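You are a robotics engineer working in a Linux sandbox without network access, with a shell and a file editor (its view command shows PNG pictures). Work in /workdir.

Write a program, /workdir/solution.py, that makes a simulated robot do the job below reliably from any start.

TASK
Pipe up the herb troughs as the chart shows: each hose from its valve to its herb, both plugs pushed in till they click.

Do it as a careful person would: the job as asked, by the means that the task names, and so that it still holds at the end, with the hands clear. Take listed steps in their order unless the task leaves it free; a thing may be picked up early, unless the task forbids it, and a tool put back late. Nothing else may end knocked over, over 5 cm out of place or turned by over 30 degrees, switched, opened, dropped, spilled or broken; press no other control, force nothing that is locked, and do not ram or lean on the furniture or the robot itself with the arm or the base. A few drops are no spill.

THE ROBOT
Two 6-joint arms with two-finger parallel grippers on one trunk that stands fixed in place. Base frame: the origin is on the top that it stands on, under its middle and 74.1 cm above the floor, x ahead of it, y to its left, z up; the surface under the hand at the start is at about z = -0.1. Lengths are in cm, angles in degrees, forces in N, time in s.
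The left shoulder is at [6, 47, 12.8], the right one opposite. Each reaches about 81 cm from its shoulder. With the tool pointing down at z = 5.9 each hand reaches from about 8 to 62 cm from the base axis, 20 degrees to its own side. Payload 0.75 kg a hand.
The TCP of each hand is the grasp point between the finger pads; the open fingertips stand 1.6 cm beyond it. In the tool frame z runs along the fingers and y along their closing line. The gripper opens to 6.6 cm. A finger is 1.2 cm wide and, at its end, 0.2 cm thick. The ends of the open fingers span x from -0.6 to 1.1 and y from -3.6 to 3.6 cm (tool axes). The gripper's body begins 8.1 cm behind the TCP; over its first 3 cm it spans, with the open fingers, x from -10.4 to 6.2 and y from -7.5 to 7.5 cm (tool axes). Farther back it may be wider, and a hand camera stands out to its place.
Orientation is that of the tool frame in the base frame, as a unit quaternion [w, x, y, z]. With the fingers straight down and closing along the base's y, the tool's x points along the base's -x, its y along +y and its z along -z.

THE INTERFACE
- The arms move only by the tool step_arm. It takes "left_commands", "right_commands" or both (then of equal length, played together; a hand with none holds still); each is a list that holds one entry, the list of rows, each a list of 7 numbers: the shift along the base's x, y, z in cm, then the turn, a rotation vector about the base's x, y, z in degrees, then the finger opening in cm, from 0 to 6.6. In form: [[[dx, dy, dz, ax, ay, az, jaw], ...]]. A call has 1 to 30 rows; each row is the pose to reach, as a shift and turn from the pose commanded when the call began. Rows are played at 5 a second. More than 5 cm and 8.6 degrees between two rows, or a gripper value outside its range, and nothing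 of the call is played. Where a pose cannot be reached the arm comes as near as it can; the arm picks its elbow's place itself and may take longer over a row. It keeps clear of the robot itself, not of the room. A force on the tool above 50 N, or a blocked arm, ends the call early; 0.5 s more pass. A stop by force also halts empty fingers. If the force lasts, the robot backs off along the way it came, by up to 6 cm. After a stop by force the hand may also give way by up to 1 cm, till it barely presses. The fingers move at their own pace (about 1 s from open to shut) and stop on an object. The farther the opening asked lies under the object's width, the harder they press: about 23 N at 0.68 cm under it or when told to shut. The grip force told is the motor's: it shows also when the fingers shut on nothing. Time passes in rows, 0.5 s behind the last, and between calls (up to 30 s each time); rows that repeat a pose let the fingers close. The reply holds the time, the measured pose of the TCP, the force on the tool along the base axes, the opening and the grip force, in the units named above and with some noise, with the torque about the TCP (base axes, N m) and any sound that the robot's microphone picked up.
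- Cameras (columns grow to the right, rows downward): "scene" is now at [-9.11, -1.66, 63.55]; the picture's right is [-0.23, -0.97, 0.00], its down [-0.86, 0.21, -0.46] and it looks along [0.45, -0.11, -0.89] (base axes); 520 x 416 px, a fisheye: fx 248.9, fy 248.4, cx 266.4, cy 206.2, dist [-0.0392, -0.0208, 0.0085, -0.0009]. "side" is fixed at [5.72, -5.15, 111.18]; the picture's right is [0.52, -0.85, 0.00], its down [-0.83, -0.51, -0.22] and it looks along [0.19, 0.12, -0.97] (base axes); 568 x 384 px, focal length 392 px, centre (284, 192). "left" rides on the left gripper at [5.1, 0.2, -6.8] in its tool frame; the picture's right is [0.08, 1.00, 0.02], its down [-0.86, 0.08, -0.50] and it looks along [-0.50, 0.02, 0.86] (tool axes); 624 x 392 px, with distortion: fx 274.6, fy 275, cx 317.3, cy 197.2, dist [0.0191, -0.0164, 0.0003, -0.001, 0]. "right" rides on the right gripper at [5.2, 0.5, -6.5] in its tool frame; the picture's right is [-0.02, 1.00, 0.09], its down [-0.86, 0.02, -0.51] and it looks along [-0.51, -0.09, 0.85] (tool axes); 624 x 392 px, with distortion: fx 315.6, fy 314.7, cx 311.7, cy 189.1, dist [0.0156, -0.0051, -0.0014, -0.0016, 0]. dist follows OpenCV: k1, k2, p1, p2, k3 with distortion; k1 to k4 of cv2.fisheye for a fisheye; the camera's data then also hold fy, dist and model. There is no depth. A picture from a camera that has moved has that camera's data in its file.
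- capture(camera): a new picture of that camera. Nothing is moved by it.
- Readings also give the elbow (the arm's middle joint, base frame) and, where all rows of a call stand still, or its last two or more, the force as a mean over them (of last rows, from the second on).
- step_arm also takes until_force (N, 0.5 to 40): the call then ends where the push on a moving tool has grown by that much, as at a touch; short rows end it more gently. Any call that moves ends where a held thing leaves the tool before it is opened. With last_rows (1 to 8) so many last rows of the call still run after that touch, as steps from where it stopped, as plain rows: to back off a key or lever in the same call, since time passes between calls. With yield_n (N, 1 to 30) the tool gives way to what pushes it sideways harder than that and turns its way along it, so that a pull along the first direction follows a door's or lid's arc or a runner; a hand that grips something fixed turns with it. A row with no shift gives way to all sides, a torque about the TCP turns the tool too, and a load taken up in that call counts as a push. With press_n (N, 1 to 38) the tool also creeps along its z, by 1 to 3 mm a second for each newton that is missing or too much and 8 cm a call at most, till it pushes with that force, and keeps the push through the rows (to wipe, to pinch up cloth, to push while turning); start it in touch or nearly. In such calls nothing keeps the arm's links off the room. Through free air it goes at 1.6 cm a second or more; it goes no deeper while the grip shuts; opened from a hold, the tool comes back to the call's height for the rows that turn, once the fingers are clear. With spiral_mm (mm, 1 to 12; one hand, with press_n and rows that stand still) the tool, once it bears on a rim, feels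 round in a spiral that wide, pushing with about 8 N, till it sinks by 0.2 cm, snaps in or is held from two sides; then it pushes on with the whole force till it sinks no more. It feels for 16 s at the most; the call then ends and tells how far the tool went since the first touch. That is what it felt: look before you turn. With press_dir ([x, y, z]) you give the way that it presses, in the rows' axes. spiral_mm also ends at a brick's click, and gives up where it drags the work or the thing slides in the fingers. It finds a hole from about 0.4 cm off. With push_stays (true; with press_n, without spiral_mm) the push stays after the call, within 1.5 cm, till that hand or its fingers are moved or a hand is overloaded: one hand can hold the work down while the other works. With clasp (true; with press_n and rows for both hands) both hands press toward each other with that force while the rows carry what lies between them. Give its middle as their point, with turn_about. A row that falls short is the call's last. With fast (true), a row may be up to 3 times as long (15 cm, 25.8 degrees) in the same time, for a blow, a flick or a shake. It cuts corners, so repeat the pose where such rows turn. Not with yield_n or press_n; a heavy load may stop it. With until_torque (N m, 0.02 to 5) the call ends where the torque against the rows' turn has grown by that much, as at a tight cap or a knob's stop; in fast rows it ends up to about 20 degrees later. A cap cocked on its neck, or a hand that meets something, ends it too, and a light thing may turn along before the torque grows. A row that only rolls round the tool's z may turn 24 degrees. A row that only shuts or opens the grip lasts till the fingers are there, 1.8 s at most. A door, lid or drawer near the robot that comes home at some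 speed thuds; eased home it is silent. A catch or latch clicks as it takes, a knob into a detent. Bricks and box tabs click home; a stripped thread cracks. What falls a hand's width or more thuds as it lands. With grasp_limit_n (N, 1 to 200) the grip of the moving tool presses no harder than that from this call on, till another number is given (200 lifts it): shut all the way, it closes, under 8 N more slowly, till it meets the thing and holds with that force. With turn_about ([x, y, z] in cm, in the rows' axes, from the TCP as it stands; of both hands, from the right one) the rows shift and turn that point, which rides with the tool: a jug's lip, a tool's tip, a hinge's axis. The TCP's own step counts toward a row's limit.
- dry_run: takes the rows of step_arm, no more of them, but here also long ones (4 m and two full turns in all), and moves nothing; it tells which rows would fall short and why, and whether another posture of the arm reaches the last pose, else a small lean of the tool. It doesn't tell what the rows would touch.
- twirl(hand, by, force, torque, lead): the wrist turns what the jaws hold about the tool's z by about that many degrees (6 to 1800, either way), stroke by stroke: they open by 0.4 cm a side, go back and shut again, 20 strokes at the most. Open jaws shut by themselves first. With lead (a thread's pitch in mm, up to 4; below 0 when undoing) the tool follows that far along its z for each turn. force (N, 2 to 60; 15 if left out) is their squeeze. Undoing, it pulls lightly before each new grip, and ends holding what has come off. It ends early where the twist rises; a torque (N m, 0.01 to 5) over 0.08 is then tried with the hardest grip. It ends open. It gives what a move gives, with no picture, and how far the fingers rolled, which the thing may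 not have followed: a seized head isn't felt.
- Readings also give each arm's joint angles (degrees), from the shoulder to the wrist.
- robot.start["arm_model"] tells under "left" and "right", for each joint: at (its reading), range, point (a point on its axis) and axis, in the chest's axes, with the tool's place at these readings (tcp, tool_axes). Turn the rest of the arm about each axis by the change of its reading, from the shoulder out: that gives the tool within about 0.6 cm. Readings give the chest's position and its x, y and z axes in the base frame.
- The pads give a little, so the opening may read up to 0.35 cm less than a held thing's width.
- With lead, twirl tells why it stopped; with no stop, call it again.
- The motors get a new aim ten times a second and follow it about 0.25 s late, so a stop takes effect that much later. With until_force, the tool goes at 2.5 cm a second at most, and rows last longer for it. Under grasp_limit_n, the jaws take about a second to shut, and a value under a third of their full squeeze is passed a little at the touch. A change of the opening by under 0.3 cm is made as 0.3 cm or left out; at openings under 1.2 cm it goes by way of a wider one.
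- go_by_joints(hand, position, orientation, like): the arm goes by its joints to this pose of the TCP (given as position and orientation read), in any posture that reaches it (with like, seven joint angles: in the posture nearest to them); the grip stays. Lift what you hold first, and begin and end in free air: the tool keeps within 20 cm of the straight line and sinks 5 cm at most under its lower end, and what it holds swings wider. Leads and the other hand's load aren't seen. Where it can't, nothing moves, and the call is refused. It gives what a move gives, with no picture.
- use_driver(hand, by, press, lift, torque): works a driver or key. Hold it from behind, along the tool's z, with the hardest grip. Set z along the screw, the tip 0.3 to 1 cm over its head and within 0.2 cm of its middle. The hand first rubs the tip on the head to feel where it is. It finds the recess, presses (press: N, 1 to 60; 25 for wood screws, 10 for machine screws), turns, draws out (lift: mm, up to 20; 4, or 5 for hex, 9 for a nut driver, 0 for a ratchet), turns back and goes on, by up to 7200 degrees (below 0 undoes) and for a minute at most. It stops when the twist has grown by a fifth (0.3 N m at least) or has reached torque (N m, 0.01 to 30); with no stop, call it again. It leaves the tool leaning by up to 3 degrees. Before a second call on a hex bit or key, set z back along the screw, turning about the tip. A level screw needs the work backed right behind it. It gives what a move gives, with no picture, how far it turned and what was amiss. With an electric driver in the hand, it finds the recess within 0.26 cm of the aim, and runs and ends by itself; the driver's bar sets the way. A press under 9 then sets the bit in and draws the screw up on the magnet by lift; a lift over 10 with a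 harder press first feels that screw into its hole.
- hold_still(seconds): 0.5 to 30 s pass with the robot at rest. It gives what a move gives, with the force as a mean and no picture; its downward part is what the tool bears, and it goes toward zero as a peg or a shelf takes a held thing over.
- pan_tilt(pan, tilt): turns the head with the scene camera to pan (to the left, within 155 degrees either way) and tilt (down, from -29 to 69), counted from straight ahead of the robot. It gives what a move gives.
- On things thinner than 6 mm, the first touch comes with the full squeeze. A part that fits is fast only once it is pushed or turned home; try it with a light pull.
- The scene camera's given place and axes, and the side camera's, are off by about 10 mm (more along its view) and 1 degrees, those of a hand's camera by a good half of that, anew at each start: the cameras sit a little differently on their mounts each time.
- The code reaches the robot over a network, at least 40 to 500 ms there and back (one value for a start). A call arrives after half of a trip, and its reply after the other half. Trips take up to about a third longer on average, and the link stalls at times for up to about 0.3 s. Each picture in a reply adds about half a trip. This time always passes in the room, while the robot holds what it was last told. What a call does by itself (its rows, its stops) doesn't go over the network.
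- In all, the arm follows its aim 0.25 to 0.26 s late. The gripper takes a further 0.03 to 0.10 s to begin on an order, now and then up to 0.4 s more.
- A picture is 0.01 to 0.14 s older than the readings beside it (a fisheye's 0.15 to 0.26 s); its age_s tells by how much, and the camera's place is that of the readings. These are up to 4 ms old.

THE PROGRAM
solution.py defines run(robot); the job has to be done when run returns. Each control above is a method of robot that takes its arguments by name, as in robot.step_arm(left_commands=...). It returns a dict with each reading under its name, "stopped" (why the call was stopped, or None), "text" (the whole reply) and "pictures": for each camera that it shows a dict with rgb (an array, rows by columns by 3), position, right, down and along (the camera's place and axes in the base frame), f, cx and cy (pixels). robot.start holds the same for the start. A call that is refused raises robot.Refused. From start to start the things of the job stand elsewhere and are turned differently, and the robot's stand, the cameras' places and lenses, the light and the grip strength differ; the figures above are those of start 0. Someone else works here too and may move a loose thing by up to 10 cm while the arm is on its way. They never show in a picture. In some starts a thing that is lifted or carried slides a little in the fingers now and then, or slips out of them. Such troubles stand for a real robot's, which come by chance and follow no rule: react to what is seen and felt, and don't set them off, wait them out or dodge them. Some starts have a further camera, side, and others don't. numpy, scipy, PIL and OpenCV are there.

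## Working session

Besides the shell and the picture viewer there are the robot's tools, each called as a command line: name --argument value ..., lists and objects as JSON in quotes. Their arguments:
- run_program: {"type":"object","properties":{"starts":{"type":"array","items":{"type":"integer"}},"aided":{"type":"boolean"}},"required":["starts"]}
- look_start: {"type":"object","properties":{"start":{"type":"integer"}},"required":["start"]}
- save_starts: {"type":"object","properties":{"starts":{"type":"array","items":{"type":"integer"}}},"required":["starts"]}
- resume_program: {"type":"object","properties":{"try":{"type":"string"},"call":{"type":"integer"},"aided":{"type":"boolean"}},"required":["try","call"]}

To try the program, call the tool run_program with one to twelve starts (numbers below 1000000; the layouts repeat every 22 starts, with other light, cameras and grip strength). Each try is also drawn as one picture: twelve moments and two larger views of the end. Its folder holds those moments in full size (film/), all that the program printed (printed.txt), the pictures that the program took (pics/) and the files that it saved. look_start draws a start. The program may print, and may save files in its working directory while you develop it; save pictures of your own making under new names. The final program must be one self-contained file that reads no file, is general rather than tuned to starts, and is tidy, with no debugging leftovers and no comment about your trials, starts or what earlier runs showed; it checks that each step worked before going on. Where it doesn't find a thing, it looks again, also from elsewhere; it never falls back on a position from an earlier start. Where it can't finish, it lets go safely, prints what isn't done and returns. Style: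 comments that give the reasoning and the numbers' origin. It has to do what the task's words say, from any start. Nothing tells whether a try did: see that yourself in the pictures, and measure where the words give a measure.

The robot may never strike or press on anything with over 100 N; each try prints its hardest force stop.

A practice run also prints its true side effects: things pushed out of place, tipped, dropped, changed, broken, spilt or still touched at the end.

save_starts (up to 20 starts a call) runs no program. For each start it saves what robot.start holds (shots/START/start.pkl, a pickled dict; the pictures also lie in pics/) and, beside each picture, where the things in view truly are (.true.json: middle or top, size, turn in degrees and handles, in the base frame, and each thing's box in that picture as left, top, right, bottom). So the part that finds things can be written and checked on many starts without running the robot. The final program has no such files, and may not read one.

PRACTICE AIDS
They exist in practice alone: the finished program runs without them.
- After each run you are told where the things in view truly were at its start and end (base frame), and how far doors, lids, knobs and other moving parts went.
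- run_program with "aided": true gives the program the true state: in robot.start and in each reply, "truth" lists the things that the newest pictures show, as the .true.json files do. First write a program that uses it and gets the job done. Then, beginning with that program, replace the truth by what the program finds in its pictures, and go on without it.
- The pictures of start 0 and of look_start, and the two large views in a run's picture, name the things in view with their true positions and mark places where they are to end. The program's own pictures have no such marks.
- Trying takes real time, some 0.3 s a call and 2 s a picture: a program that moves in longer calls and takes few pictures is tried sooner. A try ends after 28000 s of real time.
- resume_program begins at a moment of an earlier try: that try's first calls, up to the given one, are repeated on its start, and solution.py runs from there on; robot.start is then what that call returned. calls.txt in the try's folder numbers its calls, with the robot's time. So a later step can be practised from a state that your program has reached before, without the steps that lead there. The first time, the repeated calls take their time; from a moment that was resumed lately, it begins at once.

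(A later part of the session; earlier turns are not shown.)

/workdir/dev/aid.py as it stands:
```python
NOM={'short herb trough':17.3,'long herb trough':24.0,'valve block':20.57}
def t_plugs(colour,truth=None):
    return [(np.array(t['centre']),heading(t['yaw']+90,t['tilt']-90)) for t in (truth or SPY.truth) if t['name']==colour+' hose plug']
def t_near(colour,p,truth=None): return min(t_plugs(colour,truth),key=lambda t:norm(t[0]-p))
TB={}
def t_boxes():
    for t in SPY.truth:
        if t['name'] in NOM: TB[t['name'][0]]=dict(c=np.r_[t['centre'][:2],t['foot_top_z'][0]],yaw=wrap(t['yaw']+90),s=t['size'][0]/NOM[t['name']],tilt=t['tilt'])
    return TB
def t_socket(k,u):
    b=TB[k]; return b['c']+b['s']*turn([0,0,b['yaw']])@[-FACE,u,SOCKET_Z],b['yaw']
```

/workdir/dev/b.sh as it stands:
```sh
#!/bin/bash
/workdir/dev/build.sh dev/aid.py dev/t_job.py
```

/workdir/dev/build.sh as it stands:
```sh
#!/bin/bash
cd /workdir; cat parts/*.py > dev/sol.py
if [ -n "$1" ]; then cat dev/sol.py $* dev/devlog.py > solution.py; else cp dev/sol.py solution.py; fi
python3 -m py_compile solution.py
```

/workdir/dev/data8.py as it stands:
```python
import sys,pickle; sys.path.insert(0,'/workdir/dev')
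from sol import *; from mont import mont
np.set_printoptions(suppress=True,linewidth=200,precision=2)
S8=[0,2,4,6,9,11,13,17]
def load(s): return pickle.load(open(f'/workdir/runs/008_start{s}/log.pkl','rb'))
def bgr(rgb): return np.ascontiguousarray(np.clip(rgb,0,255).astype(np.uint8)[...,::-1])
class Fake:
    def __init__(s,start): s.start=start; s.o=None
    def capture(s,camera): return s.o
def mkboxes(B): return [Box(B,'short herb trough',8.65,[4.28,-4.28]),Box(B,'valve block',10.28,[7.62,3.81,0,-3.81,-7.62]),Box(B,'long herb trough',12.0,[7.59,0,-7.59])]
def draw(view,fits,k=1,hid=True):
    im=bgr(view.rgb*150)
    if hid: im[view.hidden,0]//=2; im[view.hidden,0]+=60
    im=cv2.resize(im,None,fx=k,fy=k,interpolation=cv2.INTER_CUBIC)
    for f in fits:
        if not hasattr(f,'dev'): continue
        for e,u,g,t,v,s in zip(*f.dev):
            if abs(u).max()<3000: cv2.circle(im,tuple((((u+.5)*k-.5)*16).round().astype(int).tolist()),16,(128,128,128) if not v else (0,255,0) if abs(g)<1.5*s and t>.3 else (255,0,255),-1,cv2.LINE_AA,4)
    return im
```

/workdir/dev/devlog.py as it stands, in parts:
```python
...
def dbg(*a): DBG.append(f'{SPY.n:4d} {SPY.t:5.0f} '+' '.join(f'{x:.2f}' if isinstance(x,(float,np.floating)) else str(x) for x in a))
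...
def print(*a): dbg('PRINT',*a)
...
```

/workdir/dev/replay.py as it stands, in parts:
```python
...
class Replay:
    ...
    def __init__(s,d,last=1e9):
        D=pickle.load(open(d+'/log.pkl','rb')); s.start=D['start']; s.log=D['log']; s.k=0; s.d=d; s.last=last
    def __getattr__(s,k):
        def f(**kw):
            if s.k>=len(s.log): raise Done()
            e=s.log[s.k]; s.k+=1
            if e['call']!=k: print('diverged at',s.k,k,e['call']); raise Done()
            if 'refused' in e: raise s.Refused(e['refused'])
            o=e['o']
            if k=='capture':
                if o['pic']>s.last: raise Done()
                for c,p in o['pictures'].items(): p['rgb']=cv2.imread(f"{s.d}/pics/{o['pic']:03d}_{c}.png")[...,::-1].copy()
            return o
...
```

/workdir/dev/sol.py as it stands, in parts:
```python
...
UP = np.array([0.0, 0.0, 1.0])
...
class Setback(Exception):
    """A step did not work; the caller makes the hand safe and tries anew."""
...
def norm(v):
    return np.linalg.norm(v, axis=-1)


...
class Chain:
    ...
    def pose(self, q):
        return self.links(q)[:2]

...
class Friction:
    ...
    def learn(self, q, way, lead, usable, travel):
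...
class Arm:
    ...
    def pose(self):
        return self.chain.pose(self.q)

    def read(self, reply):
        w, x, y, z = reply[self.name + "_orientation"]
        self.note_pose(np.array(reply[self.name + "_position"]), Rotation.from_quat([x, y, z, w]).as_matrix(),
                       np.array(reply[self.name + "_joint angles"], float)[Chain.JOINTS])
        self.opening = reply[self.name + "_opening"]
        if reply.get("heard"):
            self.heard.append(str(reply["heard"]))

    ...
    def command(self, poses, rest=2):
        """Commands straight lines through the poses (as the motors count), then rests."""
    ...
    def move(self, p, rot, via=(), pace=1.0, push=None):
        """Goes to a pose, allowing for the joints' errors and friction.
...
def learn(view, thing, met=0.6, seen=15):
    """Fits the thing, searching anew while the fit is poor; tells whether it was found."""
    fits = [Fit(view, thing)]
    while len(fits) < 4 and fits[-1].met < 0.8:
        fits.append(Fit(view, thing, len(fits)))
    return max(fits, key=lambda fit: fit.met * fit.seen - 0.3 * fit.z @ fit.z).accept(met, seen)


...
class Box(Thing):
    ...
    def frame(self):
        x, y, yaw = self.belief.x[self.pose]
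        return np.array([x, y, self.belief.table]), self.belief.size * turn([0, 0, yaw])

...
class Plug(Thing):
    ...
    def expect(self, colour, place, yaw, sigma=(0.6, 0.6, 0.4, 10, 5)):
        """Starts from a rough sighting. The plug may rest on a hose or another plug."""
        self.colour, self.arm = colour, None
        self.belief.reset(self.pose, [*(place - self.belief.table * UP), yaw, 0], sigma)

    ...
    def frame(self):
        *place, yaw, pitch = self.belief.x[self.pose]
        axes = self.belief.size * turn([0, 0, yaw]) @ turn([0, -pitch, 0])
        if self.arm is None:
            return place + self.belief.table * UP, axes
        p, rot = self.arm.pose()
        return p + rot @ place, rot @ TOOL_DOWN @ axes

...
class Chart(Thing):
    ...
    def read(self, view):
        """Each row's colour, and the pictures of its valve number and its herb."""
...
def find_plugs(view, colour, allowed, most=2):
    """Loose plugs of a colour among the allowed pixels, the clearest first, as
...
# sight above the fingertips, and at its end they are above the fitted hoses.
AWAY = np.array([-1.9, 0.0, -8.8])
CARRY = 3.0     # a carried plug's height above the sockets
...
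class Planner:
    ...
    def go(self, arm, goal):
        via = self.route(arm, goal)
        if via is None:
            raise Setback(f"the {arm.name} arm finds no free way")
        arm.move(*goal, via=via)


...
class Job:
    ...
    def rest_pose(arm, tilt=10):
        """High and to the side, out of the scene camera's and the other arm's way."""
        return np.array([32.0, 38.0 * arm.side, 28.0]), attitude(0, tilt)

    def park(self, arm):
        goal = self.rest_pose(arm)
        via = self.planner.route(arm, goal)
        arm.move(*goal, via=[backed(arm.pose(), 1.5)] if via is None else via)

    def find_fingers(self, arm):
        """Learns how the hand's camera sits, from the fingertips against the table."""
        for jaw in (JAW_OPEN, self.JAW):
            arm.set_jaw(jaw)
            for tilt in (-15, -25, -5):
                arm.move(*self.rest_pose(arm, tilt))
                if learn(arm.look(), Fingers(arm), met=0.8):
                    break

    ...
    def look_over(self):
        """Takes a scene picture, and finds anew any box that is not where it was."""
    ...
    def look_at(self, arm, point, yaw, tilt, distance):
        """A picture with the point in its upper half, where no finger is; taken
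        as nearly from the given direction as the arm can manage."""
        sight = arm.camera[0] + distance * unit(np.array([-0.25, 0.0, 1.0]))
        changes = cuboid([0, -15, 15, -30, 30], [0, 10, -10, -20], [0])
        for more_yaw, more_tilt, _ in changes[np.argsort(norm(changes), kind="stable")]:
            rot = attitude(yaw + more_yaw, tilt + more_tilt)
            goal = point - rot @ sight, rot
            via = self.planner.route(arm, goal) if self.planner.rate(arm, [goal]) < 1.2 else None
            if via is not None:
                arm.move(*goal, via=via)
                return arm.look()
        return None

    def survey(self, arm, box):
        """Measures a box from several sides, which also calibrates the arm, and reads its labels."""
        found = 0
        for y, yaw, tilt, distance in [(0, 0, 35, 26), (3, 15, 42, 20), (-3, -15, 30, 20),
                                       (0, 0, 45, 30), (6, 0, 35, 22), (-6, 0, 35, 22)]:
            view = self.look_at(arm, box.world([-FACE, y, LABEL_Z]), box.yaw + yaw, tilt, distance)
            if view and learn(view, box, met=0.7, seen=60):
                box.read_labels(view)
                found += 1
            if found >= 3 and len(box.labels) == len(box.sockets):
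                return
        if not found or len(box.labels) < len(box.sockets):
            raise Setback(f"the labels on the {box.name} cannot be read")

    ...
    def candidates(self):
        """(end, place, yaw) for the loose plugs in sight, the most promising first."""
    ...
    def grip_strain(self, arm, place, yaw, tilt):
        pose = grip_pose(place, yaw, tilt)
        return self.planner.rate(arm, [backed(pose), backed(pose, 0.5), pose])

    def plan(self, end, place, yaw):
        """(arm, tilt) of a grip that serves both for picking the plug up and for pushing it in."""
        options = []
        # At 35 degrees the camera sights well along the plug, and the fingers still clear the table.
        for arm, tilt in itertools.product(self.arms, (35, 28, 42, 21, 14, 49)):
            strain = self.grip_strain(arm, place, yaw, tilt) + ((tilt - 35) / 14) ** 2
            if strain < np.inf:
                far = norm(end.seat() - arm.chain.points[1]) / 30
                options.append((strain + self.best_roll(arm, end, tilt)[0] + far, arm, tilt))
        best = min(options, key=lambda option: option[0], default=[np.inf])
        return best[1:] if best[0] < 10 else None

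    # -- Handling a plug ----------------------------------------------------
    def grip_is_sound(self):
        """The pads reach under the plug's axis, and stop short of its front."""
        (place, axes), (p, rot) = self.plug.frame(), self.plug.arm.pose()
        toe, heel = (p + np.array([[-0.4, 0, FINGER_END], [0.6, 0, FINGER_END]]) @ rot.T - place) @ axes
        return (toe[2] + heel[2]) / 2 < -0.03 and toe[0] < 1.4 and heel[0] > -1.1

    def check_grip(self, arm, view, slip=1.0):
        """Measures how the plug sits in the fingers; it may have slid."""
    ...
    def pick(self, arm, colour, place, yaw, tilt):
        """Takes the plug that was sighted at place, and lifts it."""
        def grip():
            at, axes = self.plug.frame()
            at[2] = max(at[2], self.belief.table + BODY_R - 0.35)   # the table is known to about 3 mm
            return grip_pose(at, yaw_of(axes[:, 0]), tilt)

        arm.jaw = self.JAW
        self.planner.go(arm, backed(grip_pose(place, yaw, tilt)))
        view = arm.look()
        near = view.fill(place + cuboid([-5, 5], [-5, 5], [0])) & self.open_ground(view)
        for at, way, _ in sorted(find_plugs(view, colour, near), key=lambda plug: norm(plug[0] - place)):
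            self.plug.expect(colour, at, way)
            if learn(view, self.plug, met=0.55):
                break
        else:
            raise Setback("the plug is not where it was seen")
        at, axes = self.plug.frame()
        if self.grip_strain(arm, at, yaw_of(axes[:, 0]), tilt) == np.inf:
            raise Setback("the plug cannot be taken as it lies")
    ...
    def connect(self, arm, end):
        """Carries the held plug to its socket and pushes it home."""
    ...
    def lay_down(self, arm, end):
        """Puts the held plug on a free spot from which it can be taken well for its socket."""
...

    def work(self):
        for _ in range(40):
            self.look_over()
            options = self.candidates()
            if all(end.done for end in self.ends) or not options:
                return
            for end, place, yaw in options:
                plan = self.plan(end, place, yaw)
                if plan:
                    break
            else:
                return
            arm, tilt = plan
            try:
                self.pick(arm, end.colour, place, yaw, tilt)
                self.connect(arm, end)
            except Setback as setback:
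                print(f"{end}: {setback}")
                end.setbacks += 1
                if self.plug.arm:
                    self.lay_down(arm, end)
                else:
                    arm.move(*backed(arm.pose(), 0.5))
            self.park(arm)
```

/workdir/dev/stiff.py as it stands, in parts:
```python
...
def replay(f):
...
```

```bash
cd /workdir && cut -c1-170 runs/020_start24/dbg.txt
```

```text
   5     7       fit p1 Fingers ok 0.96/67 z2.2 
   8    11       fit p2 Fingers ok 0.98/62 z0.4 
  14    20       fit p3 Fingers ok 1.00/69 z2.3 
  17    24       fit p4 Fingers ok 1.00/65 z0.4 
  21    29       fit p5 Chart ok 0.88/160 z2.1 
  21    29       fit p5 long trough ok 0.90/70 z0.6 err [-1.62  2.2   0.27 -0.05] size 1.014/1.017
  21    29       fit p5 short trough ok 0.87/70 z0.3 err [-1.89  1.83  0.28  1.14] size 1.015/1.017
  21    29       fit p5 valve block ok 1.00/70 z0.2 
  21    29 SURVEY left short trough
  23    32       fit p6 short trough ok 0.99/146 z2.7 err [0.08 0.9  0.45 1.32] size 1.014/1.017
  25    35       fit p7 short trough ok 0.94/79 z0.8 err [0.2  0.81 0.42 1.23] size 1.015/1.017
  27    37       fit p8 short trough ok 0.92/101 z0.9 err [0.37 0.61 0.41 0.88] size 1.015/1.017
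  27    37 SURVEY left valve block
  29    40       fit p9 valve block ok 0.96/111 z1.1 err [ 0.2   0.56  0.44 -0.12] size 1.015/1.016
  31    42       fit p10 valve block NO 0.90/59 z0.8 err [ 0.2   0.56  0.44 -0.12] size 1.015/1.016
  33    45       fit p11 valve block ok 0.88/78 z0.6 err [ 0.2   0.51  0.44 -0.07] size 1.015/1.016
  35    47       fit p12 valve block ok 0.95/111 z0.9 err [ 0.21  0.51  0.41 -0.09] size 1.016/1.016
  36    51 SURVEY right long trough
  38    53       fit p13 long trough ok 0.90/215 z2.7 err [ 0.27  0.44  0.17 -0.07] size 1.018/1.017
  40    55       fit p14 long trough ok 0.86/201 z1.0 err [0.39 0.42 0.2  0.18] size 1.019/1.017
  42    58       fit p15 long trough ok 0.89/160 z0.8 err [0.28 0.35 0.15 0.07] size 1.019/1.017
  42    58 SURVEY right valve block
  44    61       fit p16 valve block ok 0.92/130 z1.9 err [0.47 0.16 0.01 0.3 ] size 1.020/1.016
  46    63       fit p17 valve block ok 0.76/122 z0.9 err [0.43 0.07 0.02 0.23] size 1.020/1.016
  48    66       fit p18 valve block ok 0.79/78 z0.6 err [0.4  0.03 0.   0.28] size 1.020/1.016
  49    70 ENDS [('r', 'v', 7.62), ('y', 'v', 3.81), ('b', 'v', 0.0), ('w', 'v', -3.81), ('o', 'v', -7.62), ('r', 's', -4.28), ('y', 'l', 7.59), ('b', 's', 4.28), ('w', '
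  50    70 CANDS wl(44,-27,20) yv(36,5,-20) bs(37,19,0) bv(40,14,20) wv(34,-12,40) yl(34,-5,-20) ol(40,-41,20) rv(28,16,-10) rs(27,28,10) ov(33,-26,40)
  50    70 PICK right white [ 43.59 -26.74   0.09] 20 28
  52    73       fit p20 Plug NO 0.49/69 z1.4 err [-1.53 -0.05  0.09] yaw 171 pitch 0/0
  52    73       fit p20 Plug ok 0.56/66 z5.6 err [0.46 1.14 0.03] yaw 179 pitch 5/0
  52    73 PRINT the white plug at the long trough: the plug cannot be taken as it lies
  55    78 CANDS yv(36,5,-20) bs(37,18,0) bv(40,14,20) wv(34,-12,40) yl(34,-5,-20) wl(44,-27,20) rv(28,16,-10) ol(40,-42,20) rs(27,28,10) ov(33,-26,40)
  55    78 PICK left yellow [36.24  4.87  0.05] -20 35
  57    82       fit p22 Plug NO 0.44/48 z0.9 err [-1.17  0.56  0.05] yaw -173 pitch 0/0
  57    82 PRINT the yellow plug at the valve block: the plug is not where it was seen
  60    88 CANDS bs(37,18,0) bv(40,14,20) wv(34,-12,40) yl(34,-5,-20) wl(44,-27,20) ol(40,-42,20) rv(28,16,-10) rs(27,28,10) yv(36,5,-20) ov(33,-26,40)
  60    88 PICK left blue [37.48 18.27  0.05] 0 35
  62    92       fit p24 Plug NO 0.44/48 z1.0 err [-1.43 -0.16  0.05] yaw 171 pitch 0/0
  62    92       fit p24 Plug ok 0.89/61 z1.4 err [ 0.59 -0.5   0.14] yaw -1 pitch -2/0
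  64    95       fit p25 Plug ok 0.98/54 z0.9 err [ 0.46 -0.46  0.21] yaw -1 pitch -2/0
  66    97       fit p26 Plug ok 0.92/64 z0.5 err [ 0.44 -0.47  0.19] yaw -1 pitch -2/0
  71   102       fit p27 Plug ok 0.94/54 z0.3 err [ 0.43 -0.45  0.18] yaw -1 pitch -2/0
  73   104       fit p28 Plug ok 1.00/55 z0.2 err [ 0.44 -0.46  0.17] yaw -1 pitch -2/0
  76   107       fit p29 Plug ok 0.95/62 z0.4 held [  0.29   0.01   1.19  -0.25 -36.62] err [ 0.49 -0.44  0.12] yaw -1 pitch -2/0
  77   109   picked 1.29 [  0.29   0.01   1.19  -0.25 -36.62]
  77   109  CONNECT the blue plug at the short trough 4.28
  79   111       fit p30 Plug ok 0.94/62 z0.1 held [  0.28   0.01   1.19  -0.33 -36.5 ] err [ 0.66 -0.27  0.17] yaw -1 pitch 0/2
  79   111       fit p30 short trough ok 0.84/38 z0.4 err [ 0.74 -0.24 -0.03  0.28] size 1.021/1.017
  79   111     sight [-4.02  0.03  3.14] true [-4.   -0.04  3.1 ] yaw 1 pitch 2
  79   111   work_in roll 10
  81   113       fit p31 Plug ok 0.94/62 z0.1 held [  0.28   0.01   1.19  -0.37 -36.49] err [ 0.53 -0.23  0.13] yaw -2 pitch 0/2
  81   113       fit p31 short trough ok 0.88/25 z0.3 err [ 0.75 -0.23 -0.04  0.25] size 1.021/1.017
  81   113     sight [-3.53 -0.06  0.26] true [-3.41 -0.08  0.2 ] yaw 2 pitch 2
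  83   115       fit p32 Plug ok 0.95/62 z0.0 held [  0.28   0.01   1.2   -0.38 -36.5 ] err [ 0.55 -0.26  0.13] yaw -2 pitch -0/2
  83   115       fit p32 short trough ok 0.92/25 z0.2 err [ 0.75 -0.23 -0.04  0.24] size 1.021/1.017
  83   115     sight [-2.48  0.08 -0.07] true [-2.37  0.08 -0.1 ] yaw 2 pitch 2
  85   116       fit p33 Plug ok 0.92/62 z0.0 held [  0.28   0.01   1.2   -0.38 -36.5 ] err [ 0.55 -0.23  0.13] yaw -2 pitch -0/2
  85   116       fit p33 short trough ok 0.92/26 z0.4 err [ 0.76 -0.22 -0.05  0.21] size 1.021/1.017
  85   116     sight [-1.41  0.04  0.02] true [-1.27  0.02  0.  ] yaw 2 pitch 2
  87   118       fit p34 Plug ok 0.95/62 z0.1 held [  0.28   0.01   1.21  -0.36 -36.44] err [ 0.62 -0.31  0.14] yaw -1 pitch -0/1
  87   118       fit p34 short trough ok 0.92/26 z0.4 err [ 0.76 -0.23 -0.05  0.22] size 1.021/1.017
  87   118     sight [-0.82  0.08  0.02] true [-0.75  0.11 -0.04] yaw 1 pitch 1
  95   132       fit p35 Plug ok 0.90/61 z0.2 held [  0.28   0.01   1.21  -0.32 -36.13] err [ 0.54 -0.27  0.1 ] yaw -1 pitch 0/2
  95   132       fit p35 short trough ok 0.92/26 z0.3 err [ 0.76 -0.24 -0.06  0.31] size 1.021/1.017
  95   132     sight [ 0.31 -0.04  0.02] true [ 0.44 -0.06  0.  ] yaw 1 pitch 2
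  97   136       fit p36 Plug ok 0.90/62 z0.6 held [  0.28   0.01   1.22  -0.26 -34.4 ] err [ 0.57 -0.28  0.08] yaw -2 pitch 2/4
  97   136       fit p36 short trough ok 0.92/25 z0.4 err [ 0.79 -0.25 -0.06  0.4 ] size 1.021/1.017
  97   136     sight [ 0.43 -0.04  0.02] true [ 0.53 -0.03 -0.02] yaw 2 pitch 4
  99   139       fit p37 Plug ok 0.90/62 z0.1 held [  0.27   0.01   1.22  -0.22 -34.35] err [ 0.66 -0.29  0.13] yaw -1 pitch 2/4
  99   139       fit p37 short trough ok 1.00/26 z0.5 err [ 0.84 -0.25 -0.07  0.44] size 1.021/1.017
  99   139     sight [ 0.45 -0.05  0.05] true [ 0.54 -0.07 -0.02] yaw 1 pitch 4
 101   143       fit p38 Plug ok 0.85/62 z0.2 held [  0.27   0.01   1.2   -0.18 -34.38] err [ 0.63 -0.27  0.13] yaw -2 pitch 2/3
 101   143       fit p38 short trough ok 1.00/26 z0.4 err [ 0.85 -0.26 -0.07  0.38] size 1.021/1.017
 101   143     sight [ 0.52 -0.04  0.06] true [ 0.64 -0.05 -0.06] yaw 2 pitch 3
 103   147       fit p39 Plug ok 0.92/62 z0.2 held [  0.28   0.01   1.18  -0.16 -34.46] err [ 0.55 -0.36  0.06] yaw -2 pitch 2/3
 103   147       fit p39 short trough ok 0.92/26 z0.3 err [ 0.87 -0.26 -0.07  0.28] size 1.021/1.017
 103   147     sight [ 0.62 -0.03  0.06] true [0.85 0.03 0.04] yaw 2 pitch 3
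 104   151    heard snap
 104   151   work_in -> True
 109   159 CANDS wv(34,-12,40) yl(34,-5,-20) wl(44,-27,20) ol(40,-42,20) bv(33,36,60) yv(36,5,-20) ov(33,-26,40) rs(27,30,10) rv(30,19,0)
 109   159 PICK right white [ 33.82 -12.17   0.02] 40 28
 111   162       fit p41 Plug NO 0.49/69 z0.9 err [-0.25  0.83  0.02] yaw 178 pitch 0/0
 111   162 PRINT the white plug at the valve block: the plug is not where it was seen
 114   168 CANDS yl(34,-5,-20) wl(44,-27,20) bv(33,36,60) ol(40,-42,20) yv(36,5,-20) ov(33,-26,40) wv(34,-12,40) rs(27,30,10) rv(30,19,0)
 114   168 PICK right yellow [34.25 -5.25  0.02] -20 35
 116   172       fit p43 Plug ok 0.84/67 z1.9 err [ 1.34 -0.46  0.04] yaw 0 pitch -0/0
 118   174       fit p44 Plug ok 0.92/64 z0.6 err [ 1.24 -0.44  0.07] yaw 0 pitch -1/0
 120   176       fit p45 Plug ok 0.94/62 z0.7 err [ 1.17 -0.43  0.13] yaw -0 pitch -1/0
 123   179       fit p46 Plug ok 1.00/51 z0.8 err [ 1.09 -0.44  0.16] yaw -0 pitch -1/0
 126   182       fit p47 Plug ok 0.93/59 z0.2 held [  0.2   -0.01   0.95   0.04 -35.96] err [ 1.01 -0.44  0.08] yaw -1 pitch -1/0
 127   184   picked 1.31 [  0.2   -0.01   0.95   0.04 -35.96]
 127   184  CONNECT the yellow plug at the long trough 7.59
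 129   187       fit p48 Plug ok 0.93/59 z0.1 held [  0.2   -0.01   0.95  -0.01 -36.06] err [ 0.74 -0.59  0.05] yaw -0 pitch -0/1
 129   187       fit p48 long trough ok 0.91/108 z1.1 err [ 0.67 -0.44 -0.03 -0.11] size 1.021/1.017
 129   187     sight [-4.18  0.24  2.99] true [-4.13  0.31  2.96] yaw 0 pitch 1
 129   187   work_in roll 0
 131   189       fit p49 Plug ok 0.92/59 z0.2 held [  0.2   -0.01   0.95  -0.07 -36.04] err [ 0.61 -0.36  0.08] yaw 0 pitch 0/2
 131   189       fit p49 long trough ok 0.91/55 z0.4 err [ 0.67 -0.43 -0.02 -0.09] size 1.021/1.017
 131   189     sight [-3.7   0.03  0.01] true [-3.58  0.11  0.  ] yaw 0 pitch 2
 133   190       fit p50 Plug ok 0.92/59 z0.2 held [  0.2   -0.01   0.94  -0.08 -35.9 ] err [ 0.63 -0.36  0.03] yaw -0 pitch 0/1
 133   190       fit p50 long trough ok 0.81/43 z0.6 err [ 0.66 -0.44 -0.02 -0.09] size 1.021/1.017
 133   190     sight [-2.33 -0.01  0.04] true [-2.24  0.06  0.06] yaw 0 pitch 1
 135   192       fit p51 Plug ok 0.92/59 z0.1 held [  0.2   -0.01   0.95  -0.12 -35.83] err [ 0.63 -0.28  0.  ] yaw -0 pitch 0/1
 135   192       fit p51 long trough ok 0.75/55 z0.3 err [ 0.66 -0.43 -0.02 -0.07] size 1.021/1.017
 135   192     sight [-1.29  0.03  0.15] true [-1.22  0.06  0.16] yaw 0 pitch 1
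 137   194       fit p52 Plug ok 0.92/59 z0.2 held [  0.2   -0.01   0.94  -0.17 -35.71] err [ 0.62 -0.34  0.05] yaw -0 pitch 0/1
 137   194       fit p52 long trough ok 0.75/55 z0.5 err [ 0.65 -0.43 -0.02 -0.07] size 1.021/1.017
 137   194     sight [-0.81 -0.01  0.08] true [-0.71  0.05  0.06] yaw 0 pitch 1
 145   206       fit p53 Plug ok 0.92/59 z0.3 held [  0.2   -0.01   0.95  -0.27 -35.74] err [ 0.7  -0.34  0.08] yaw 0 pitch -0/1
 145   206       fit p53 long trough ok 0.78/63 z0.6 err [ 0.64 -0.46 -0.02 -0.27] size 1.021/1.017
 145   206     sight [ 0.26  0.01 -0.03] true [ 0.31  0.05 -0.04] yaw 0 pitch 1
 147   210       fit p54 Plug ok 0.93/60 z0.2 held [  0.2   -0.01   0.95  -0.36 -35.81] err [ 0.61 -0.37  0.03] yaw 1 pitch 0/1
 147   210       fit p54 long trough ok 0.77/65 z0.2 err [ 0.63 -0.47 -0.02 -0.34] size 1.021/1.017
 147   210     sight [ 0.48  0.01 -0.04] true [ 0.6   0.06 -0.04] yaw -1 pitch 1
 149   214       fit p55 Plug ok 0.90/60 z0.2 held [  0.2   -0.     0.95  -0.43 -35.72] err [ 0.69 -0.36  0.02] yaw 0 pitch 0/1
 149   214       fit p55 long trough ok 0.75/65 z0.2 err [ 0.63 -0.46 -0.02 -0.33] size 1.021/1.017
 149   214     sight [ 0.57  0.01 -0.04] true [ 0.6   0.1  -0.04] yaw 0 pitch 1
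 151   217       fit p56 Plug ok 0.92/60 z0.1 held [  0.2   -0.     0.94  -0.5  -35.7 ] err [ 0.7  -0.4   0.04] yaw -0 pitch -0/1
 151   217       fit p56 long trough ok 0.78/63 z0.2 err [ 0.62 -0.47 -0.03 -0.38] size 1.021/1.017
 151   217     sight [ 0.68  0.01 -0.03] true [ 0.7   0.12 -0.04] yaw 0 pitch 1
 153   221       fit p57 Plug ok 0.92/60 z0.1 held [  0.2   -0.     0.94  -0.56 -35.67] err [ 0.6  -0.31  0.03] yaw -0 pitch 0/1
 153   221       fit p57 long trough ok 0.77/64 z0.2 err [ 0.62 -0.45 -0.03 -0.42] size 1.021/1.017
 153   221     sight [ 0.79  0.01 -0.03] true [ 0.91  0.06 -0.04] yaw 0 pitch 1
 154   225    heard snap
 154   225   work_in -> True
 159   233 CANDS yv(38,4,50) wl(44,-27,20) bv(33,36,60) ol(40,-42,20) ov(33,-26,40) wv(34,-12,40) rs(27,30,10) rv(30,19,0)
 159   233 PICK left yellow [38.17  4.31  0.06] 50 28
 161   238       fit p59 Plug NO 0.50/52 z0.4 err [-0.88  0.62  0.06] yaw 178 pitch 0/0
 161   238 PRINT the yellow plug at the valve block: the plug is not where it was seen
 161   238 Traceback (most recent call last):
  File "solution.py", line 1346, in work
    self.pick(arm, end.colour, place, yaw, tilt)
    ~~~~~~~~~^^^^^^^^^^^^^^^^^^^^^^^^^^^^^^^^^^^
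  File "solution.py", line 1377, in g
    r=f(*a,**k)
  File "solution.py", line 1212, in pick
    raise Setback("the plug is not where it was seen")
<run_path>.Setback: the plug is not where it was seen

During handling of the above exception, another exception occurred:

Traceback (most recent call last):
  File "solution.py", line 1446, in run
    try: test(SPY)
         ~~~~^^^^^
  File "solution.py", line 1415, in test
    j=Job(robot); j.prepare(); j.work(); dbg('LEFT',[str(e) for e in j.ends if not e.done])
                               ~~~~~~^^
  File "solution.py", line 1354, in work
    arm.move(*backed(arm.pose(), 0.5))
    ~~~~~~~~^^^^^^^^^^^^^^^^^^^^^^^^^^
  File "solution.py", line 272, in move
    raise Setback(f"a pose is out of the {self.name} arm's reach")
<run_path>.Setback: a pose is out of the left arm's reach

 161   238 END cpu 13.86 pics 59
```

```bash
cd /workdir && sed -i "s/{o\['pic'\]:03d}/{e['n']+1:03d}/" dev/replay.py && python3 dev/replay.py 24 20 22 24 41 59 31 && diff <(head -60 view/dbg.txt) <(head -60 runs/020_start24/dbg.txt) | head
```

```text
EXC
2,28c2,60
<    8    11 Traceback (most recent call last):
<   File "/workdir/runs/020_start24/solution.py", line 1446, in run
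<     try: test(SPY)
<          ~~~~^^^^^
<   File "/workdir/runs/020_start24/solution.py", line 1415, in test
<     j=Job(robot); j.prepare(); j.work(); dbg('LEFT',[str(e) for e in j.ends if not e.done])
<                   ~~~~~~~~~^^
<   File "/workdir/runs/020_start24/solution.py", line 1377, in g
<     r=f(*a,**k)[ WARN:0@0.310] global loadsave.cpp:275 findDecoder imread_('/workdir/runs/020_start24/pics/009_left.png'): can't open/read file: check file path/integrity
```

View /workdir/view/a.png

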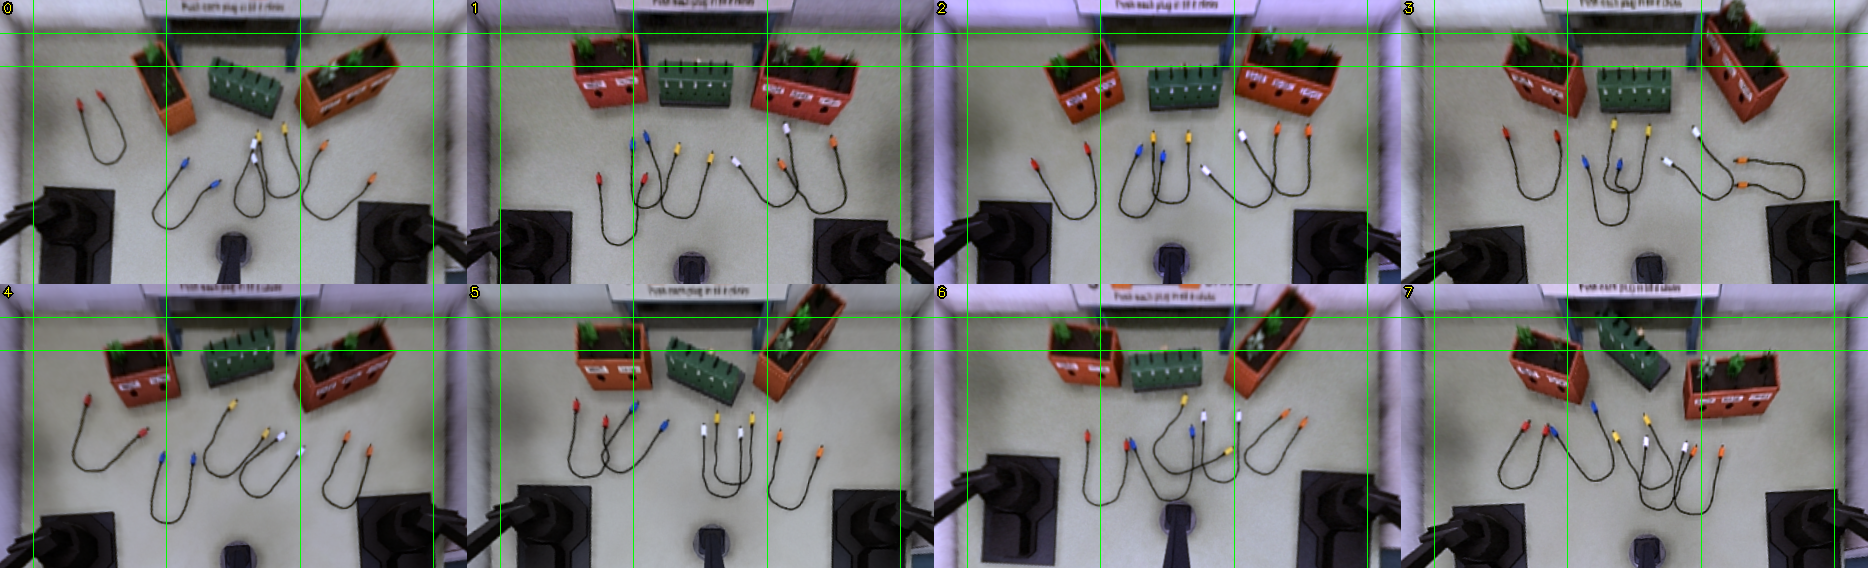

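```bash
cd /workdir && python3 - <<'EOF'
s=open('dev/replay.py').read()
s=s.replace("""cv2.imread(f"{s.d}/pics/{e['n']+1:03d}_{c}.png")""","cv2.imread(s.files[o['pic']-1])")
s=s.replace("s.d=d; s.last=last","s.d=d; s.last=last\n        s.files=sorted([f for f in glob.glob(d+'/pics/*.png') if '/000_' not in f],key=lambda f:int(f.split('/')[-1].split('_')[0]))")
open('dev/replay.py','w').write(s)
EOF
rm view/a.png; python3 dev/replay.py 24 20 22 24 41 59 31 && diff <(head -60 view/dbg.txt) <(head -60 runs/020_start24/dbg.txt) | head
```

```text
EXC
```

View /workdir/view/a.png

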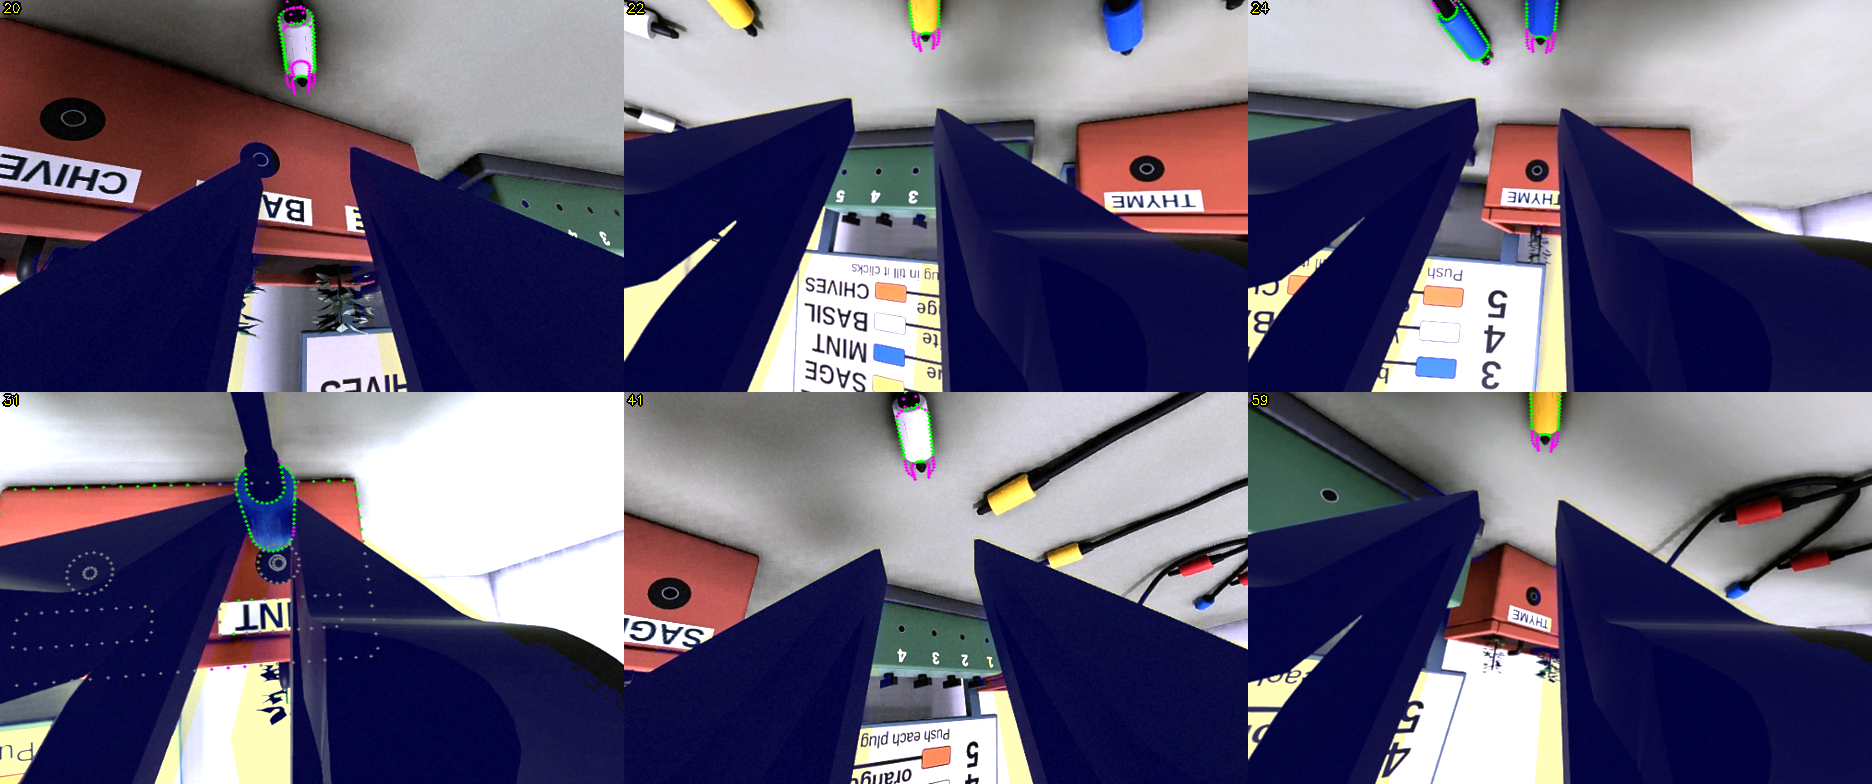

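```bash
cd /workdir && cat > /tmp/c.py <<'EOF'
import sys; sys.path.insert(0,'dev')
from data8 import *
R=[]
for s in range(40):
    rb=Fake(pickle.load(open(f'shots/{s}/start.pkl','rb'))); J=Job(rb)
    for a in J.arms:
        p,r=a.camera; pic=rb.start['pictures'][a.name]
        pit=np.degrees(np.arctan2(-r[0,2],r[2,2])); half=np.degrees(np.arctan(pic['cy']/pic['f']))
        tip=np.degrees(np.arctan2(p[0]-0.6,1.6-p[2]))
        R.append([*p,pit,np.degrees(np.arcsin(r[1,2])),half,pit-half,tip,tip-(pit-half),pic['f'],*pic['rgb'].shape[:2]])
R=np.array(R); print('x y z pitch yaw halfFOV top tip margin f'); print(np.percentile(R,[0,5,25,50,75,95,100],axis=0))
EOF
python3 /tmp/c.py
```

```text
x y z pitch yaw halfFOV top tip margin f
[[  4.36  -0.94  -6.85  29.93  -5.97  30.77  -8.71  25.61  18.7  239.1  392.   624.  ]
 [  4.51  -0.78  -6.79  30.24  -5.17  31.04  -6.34  26.07  22.41 251.19 392.   624.  ]
 [  4.8   -0.23  -6.65  31.85  -2.28  33.3   -2.85  27.49  25.13 268.62 392.   624.  ]
 [  5.     0.11  -6.48  35.14  -0.13  34.96   0.62  28.64  27.82 281.8  392.   624.  ]
 [  5.25   0.44  -6.3   37.24   1.98  36.04   3.17  29.74  31.58 302.35 392.   624.  ]
 [  5.54   0.77  -6.17  39.54   5.13  38.6    6.23  31.26  36.26 311.14 392.   624.  ]
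 [  5.72   0.94  -6.13  40.18   5.97  39.66   8.51  31.68  39.03 319.5  392.   624.  ]]
```

```bash
cd /workdir && python3 - <<'EOF'
import re
def sub(f,a,b,n=1):
    s=open(f).read(); assert s.count(a)>=1,(f,a); open(f,'w').write(s.replace(a,b) if n==0 else s.replace(a,b,n))
open('dev/ed.py','w').write('''import glob
def sub(f,a,b):
    f=glob.glob(f'/workdir/parts/{f}*.py')[0] if isinstance(f,int) else f
    s=open(f).read(); assert s.count(a)==1,(f,s.count(a),a); open(f,'w').write(s.replace(a,b))
def span(f,a,z,b):
    "replace from a up to (not including) z; z None = to the end"
    f=glob.glob(f'/workdir/parts/{f}*.py')[0] if isinstance(f,int) else f
    s=open(f).read(); assert s.count(a)==1,(f,s.count(a),a); i=s.index(a); j=len(s) if z is None else s.index(z,i+1)
    open(f,'w').write(s[:i]+b+s[j:])
''')
import sys; sys.path.insert(0,'dev')
from ed import *
sub(50,'AWAY = np.array([-1.9, 0.0, -8.8])','AWAY = np.array([1.2, 0.0, -9.0])')
sub(60,'[-0.25, 0.0, 1.0]','[-0.33, 0.0, 1.0]')
sub(60,'met=0.7, seen=60','met=0.7, seen=45')
span(60,'    def park(self, arm):','    def find_fingers','''    def park(self, arm):
        for _ in range(4):
            try:
                p, rot = arm.pose()
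                if p[2] < self.belief.table + 5:
                    arm.move(p + 3 * UP, rot)
                return self.planner.go(arm, self.rest_pose(arm))
            except Setback:     # it is close to something: back off, and try from there
                arm.command([(arm.aim[0] - 3 * arm.aim[1][:, 2] + [-1, 0, 1], arm.aim[1])])
        raise Setback(f"the {arm.name} arm cannot get clear")

''')
span(60,'        for at, way, _ in sorted(find_plugs(view, colour, near)','        at, axes = self.plug.frame()\n        if self.grip_strain','''        seen = [plug for plug in find_plugs(view, colour, near) if norm(plug[0] - place) < 3.5]
        for (at, way, _), flip in itertools.product(sorted(seen, key=lambda plug: norm(plug[0] - place)), (0, 180)):
            self.plug.expect(colour, at, way + flip)
            if learn(view, self.plug, met=0.62):
                break
        else:
            raise Setback("the plug is not where it was seen")
''')
span(60,'        best = min(options, key=lambda option: option[0], default=[np.inf])','    # -- Handling','''        best = min(options, key=lambda option: option[0], default=[np.inf])
        return best[1:] if best[0] < 10 else None

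    def any_grip(self, place, yaw):
        """(arm, tilt) of a grip that at least serves to lay the plug down elsewhere."""
        grips = itertools.product(self.arms, (20, 10, 0, 30, -15, 45, -30))
        options = [(self.grip_strain(arm, place, yaw, tilt) + abs(tilt - 15) / 20, arm, tilt) for arm, tilt in grips]
        best = min(options, key=lambda option: option[0])
        return best[1:] if best[0] < np.inf else None

''')
span(60,'    def work(self):',None,'''    def next_step(self):
        """(end, place, yaw, arm, tilt, whether the plug can go straight in), or None."""
        options = self.candidates()
        for direct in (True, False):
            for end, place, yaw in options:
                grip = self.plan(end, place, yaw) if direct else self.any_grip(place, yaw)
                if grip:
                    return end, place, yaw, *grip, direct
        return None

    def work(self):
        for _ in range(30):
            self.look_over()
            step = self.next_step()
            if step is None:
                return
            end, place, yaw, arm, tilt, direct = step
            try:
                self.pick(arm, end.colour, place, yaw, tilt)
                if not direct:
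                    raise Setback("it has to be laid down another way first")
                self.connect(arm, end)
            except Setback as setback:
                print(f"{end}: {setback}")
                end.setbacks += 1
                if self.plug.arm:
                    self.lay_down(arm, end)
            self.park(arm)
''')
EOF
cat > dev/sum.py <<'EOF'
"""sum.py RUNNO: short summary of each start of a run"""
import sys,glob,re
for d in sorted(glob.glob(f'/workdir/runs/{int(sys.argv[1]):03d}_start*'),key=lambda d:int(d.split('start')[-1])):
    L=open(d+'/dbg.txt').read().split('\n'); s=int(d.split('start')[-1])
    ok=sum('work_in -> True' in l for l in L); no=sum('work_in -> False' in l for l in L)
    print(f'== {s} (L{s%22}) in {ok} miss {no} picks',sum(' PICK' in l for l in L),[l for l in L if 'END cpu' in l][0][:10])
    last=None
    for k,l in enumerate(L):
        if 'PRINT' in l or 'STOPPED' in l or 'REFUSED' in l or 'LEFT [\'' in l or 'hookerr' in l or re.match(r'\S*(Error|Setback)',l) or 'heard' in l and 'snap' not in l or 'CHECK' in l:
            if l[10:]!=last: print('  ',l[:4],l[10:150].replace('PRINT ','').replace('the ','') if l[:4].strip().isdigit() else l[:150])
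            last=l[10:]
EOF
dev/b.sh
```

```text
(no output)
```

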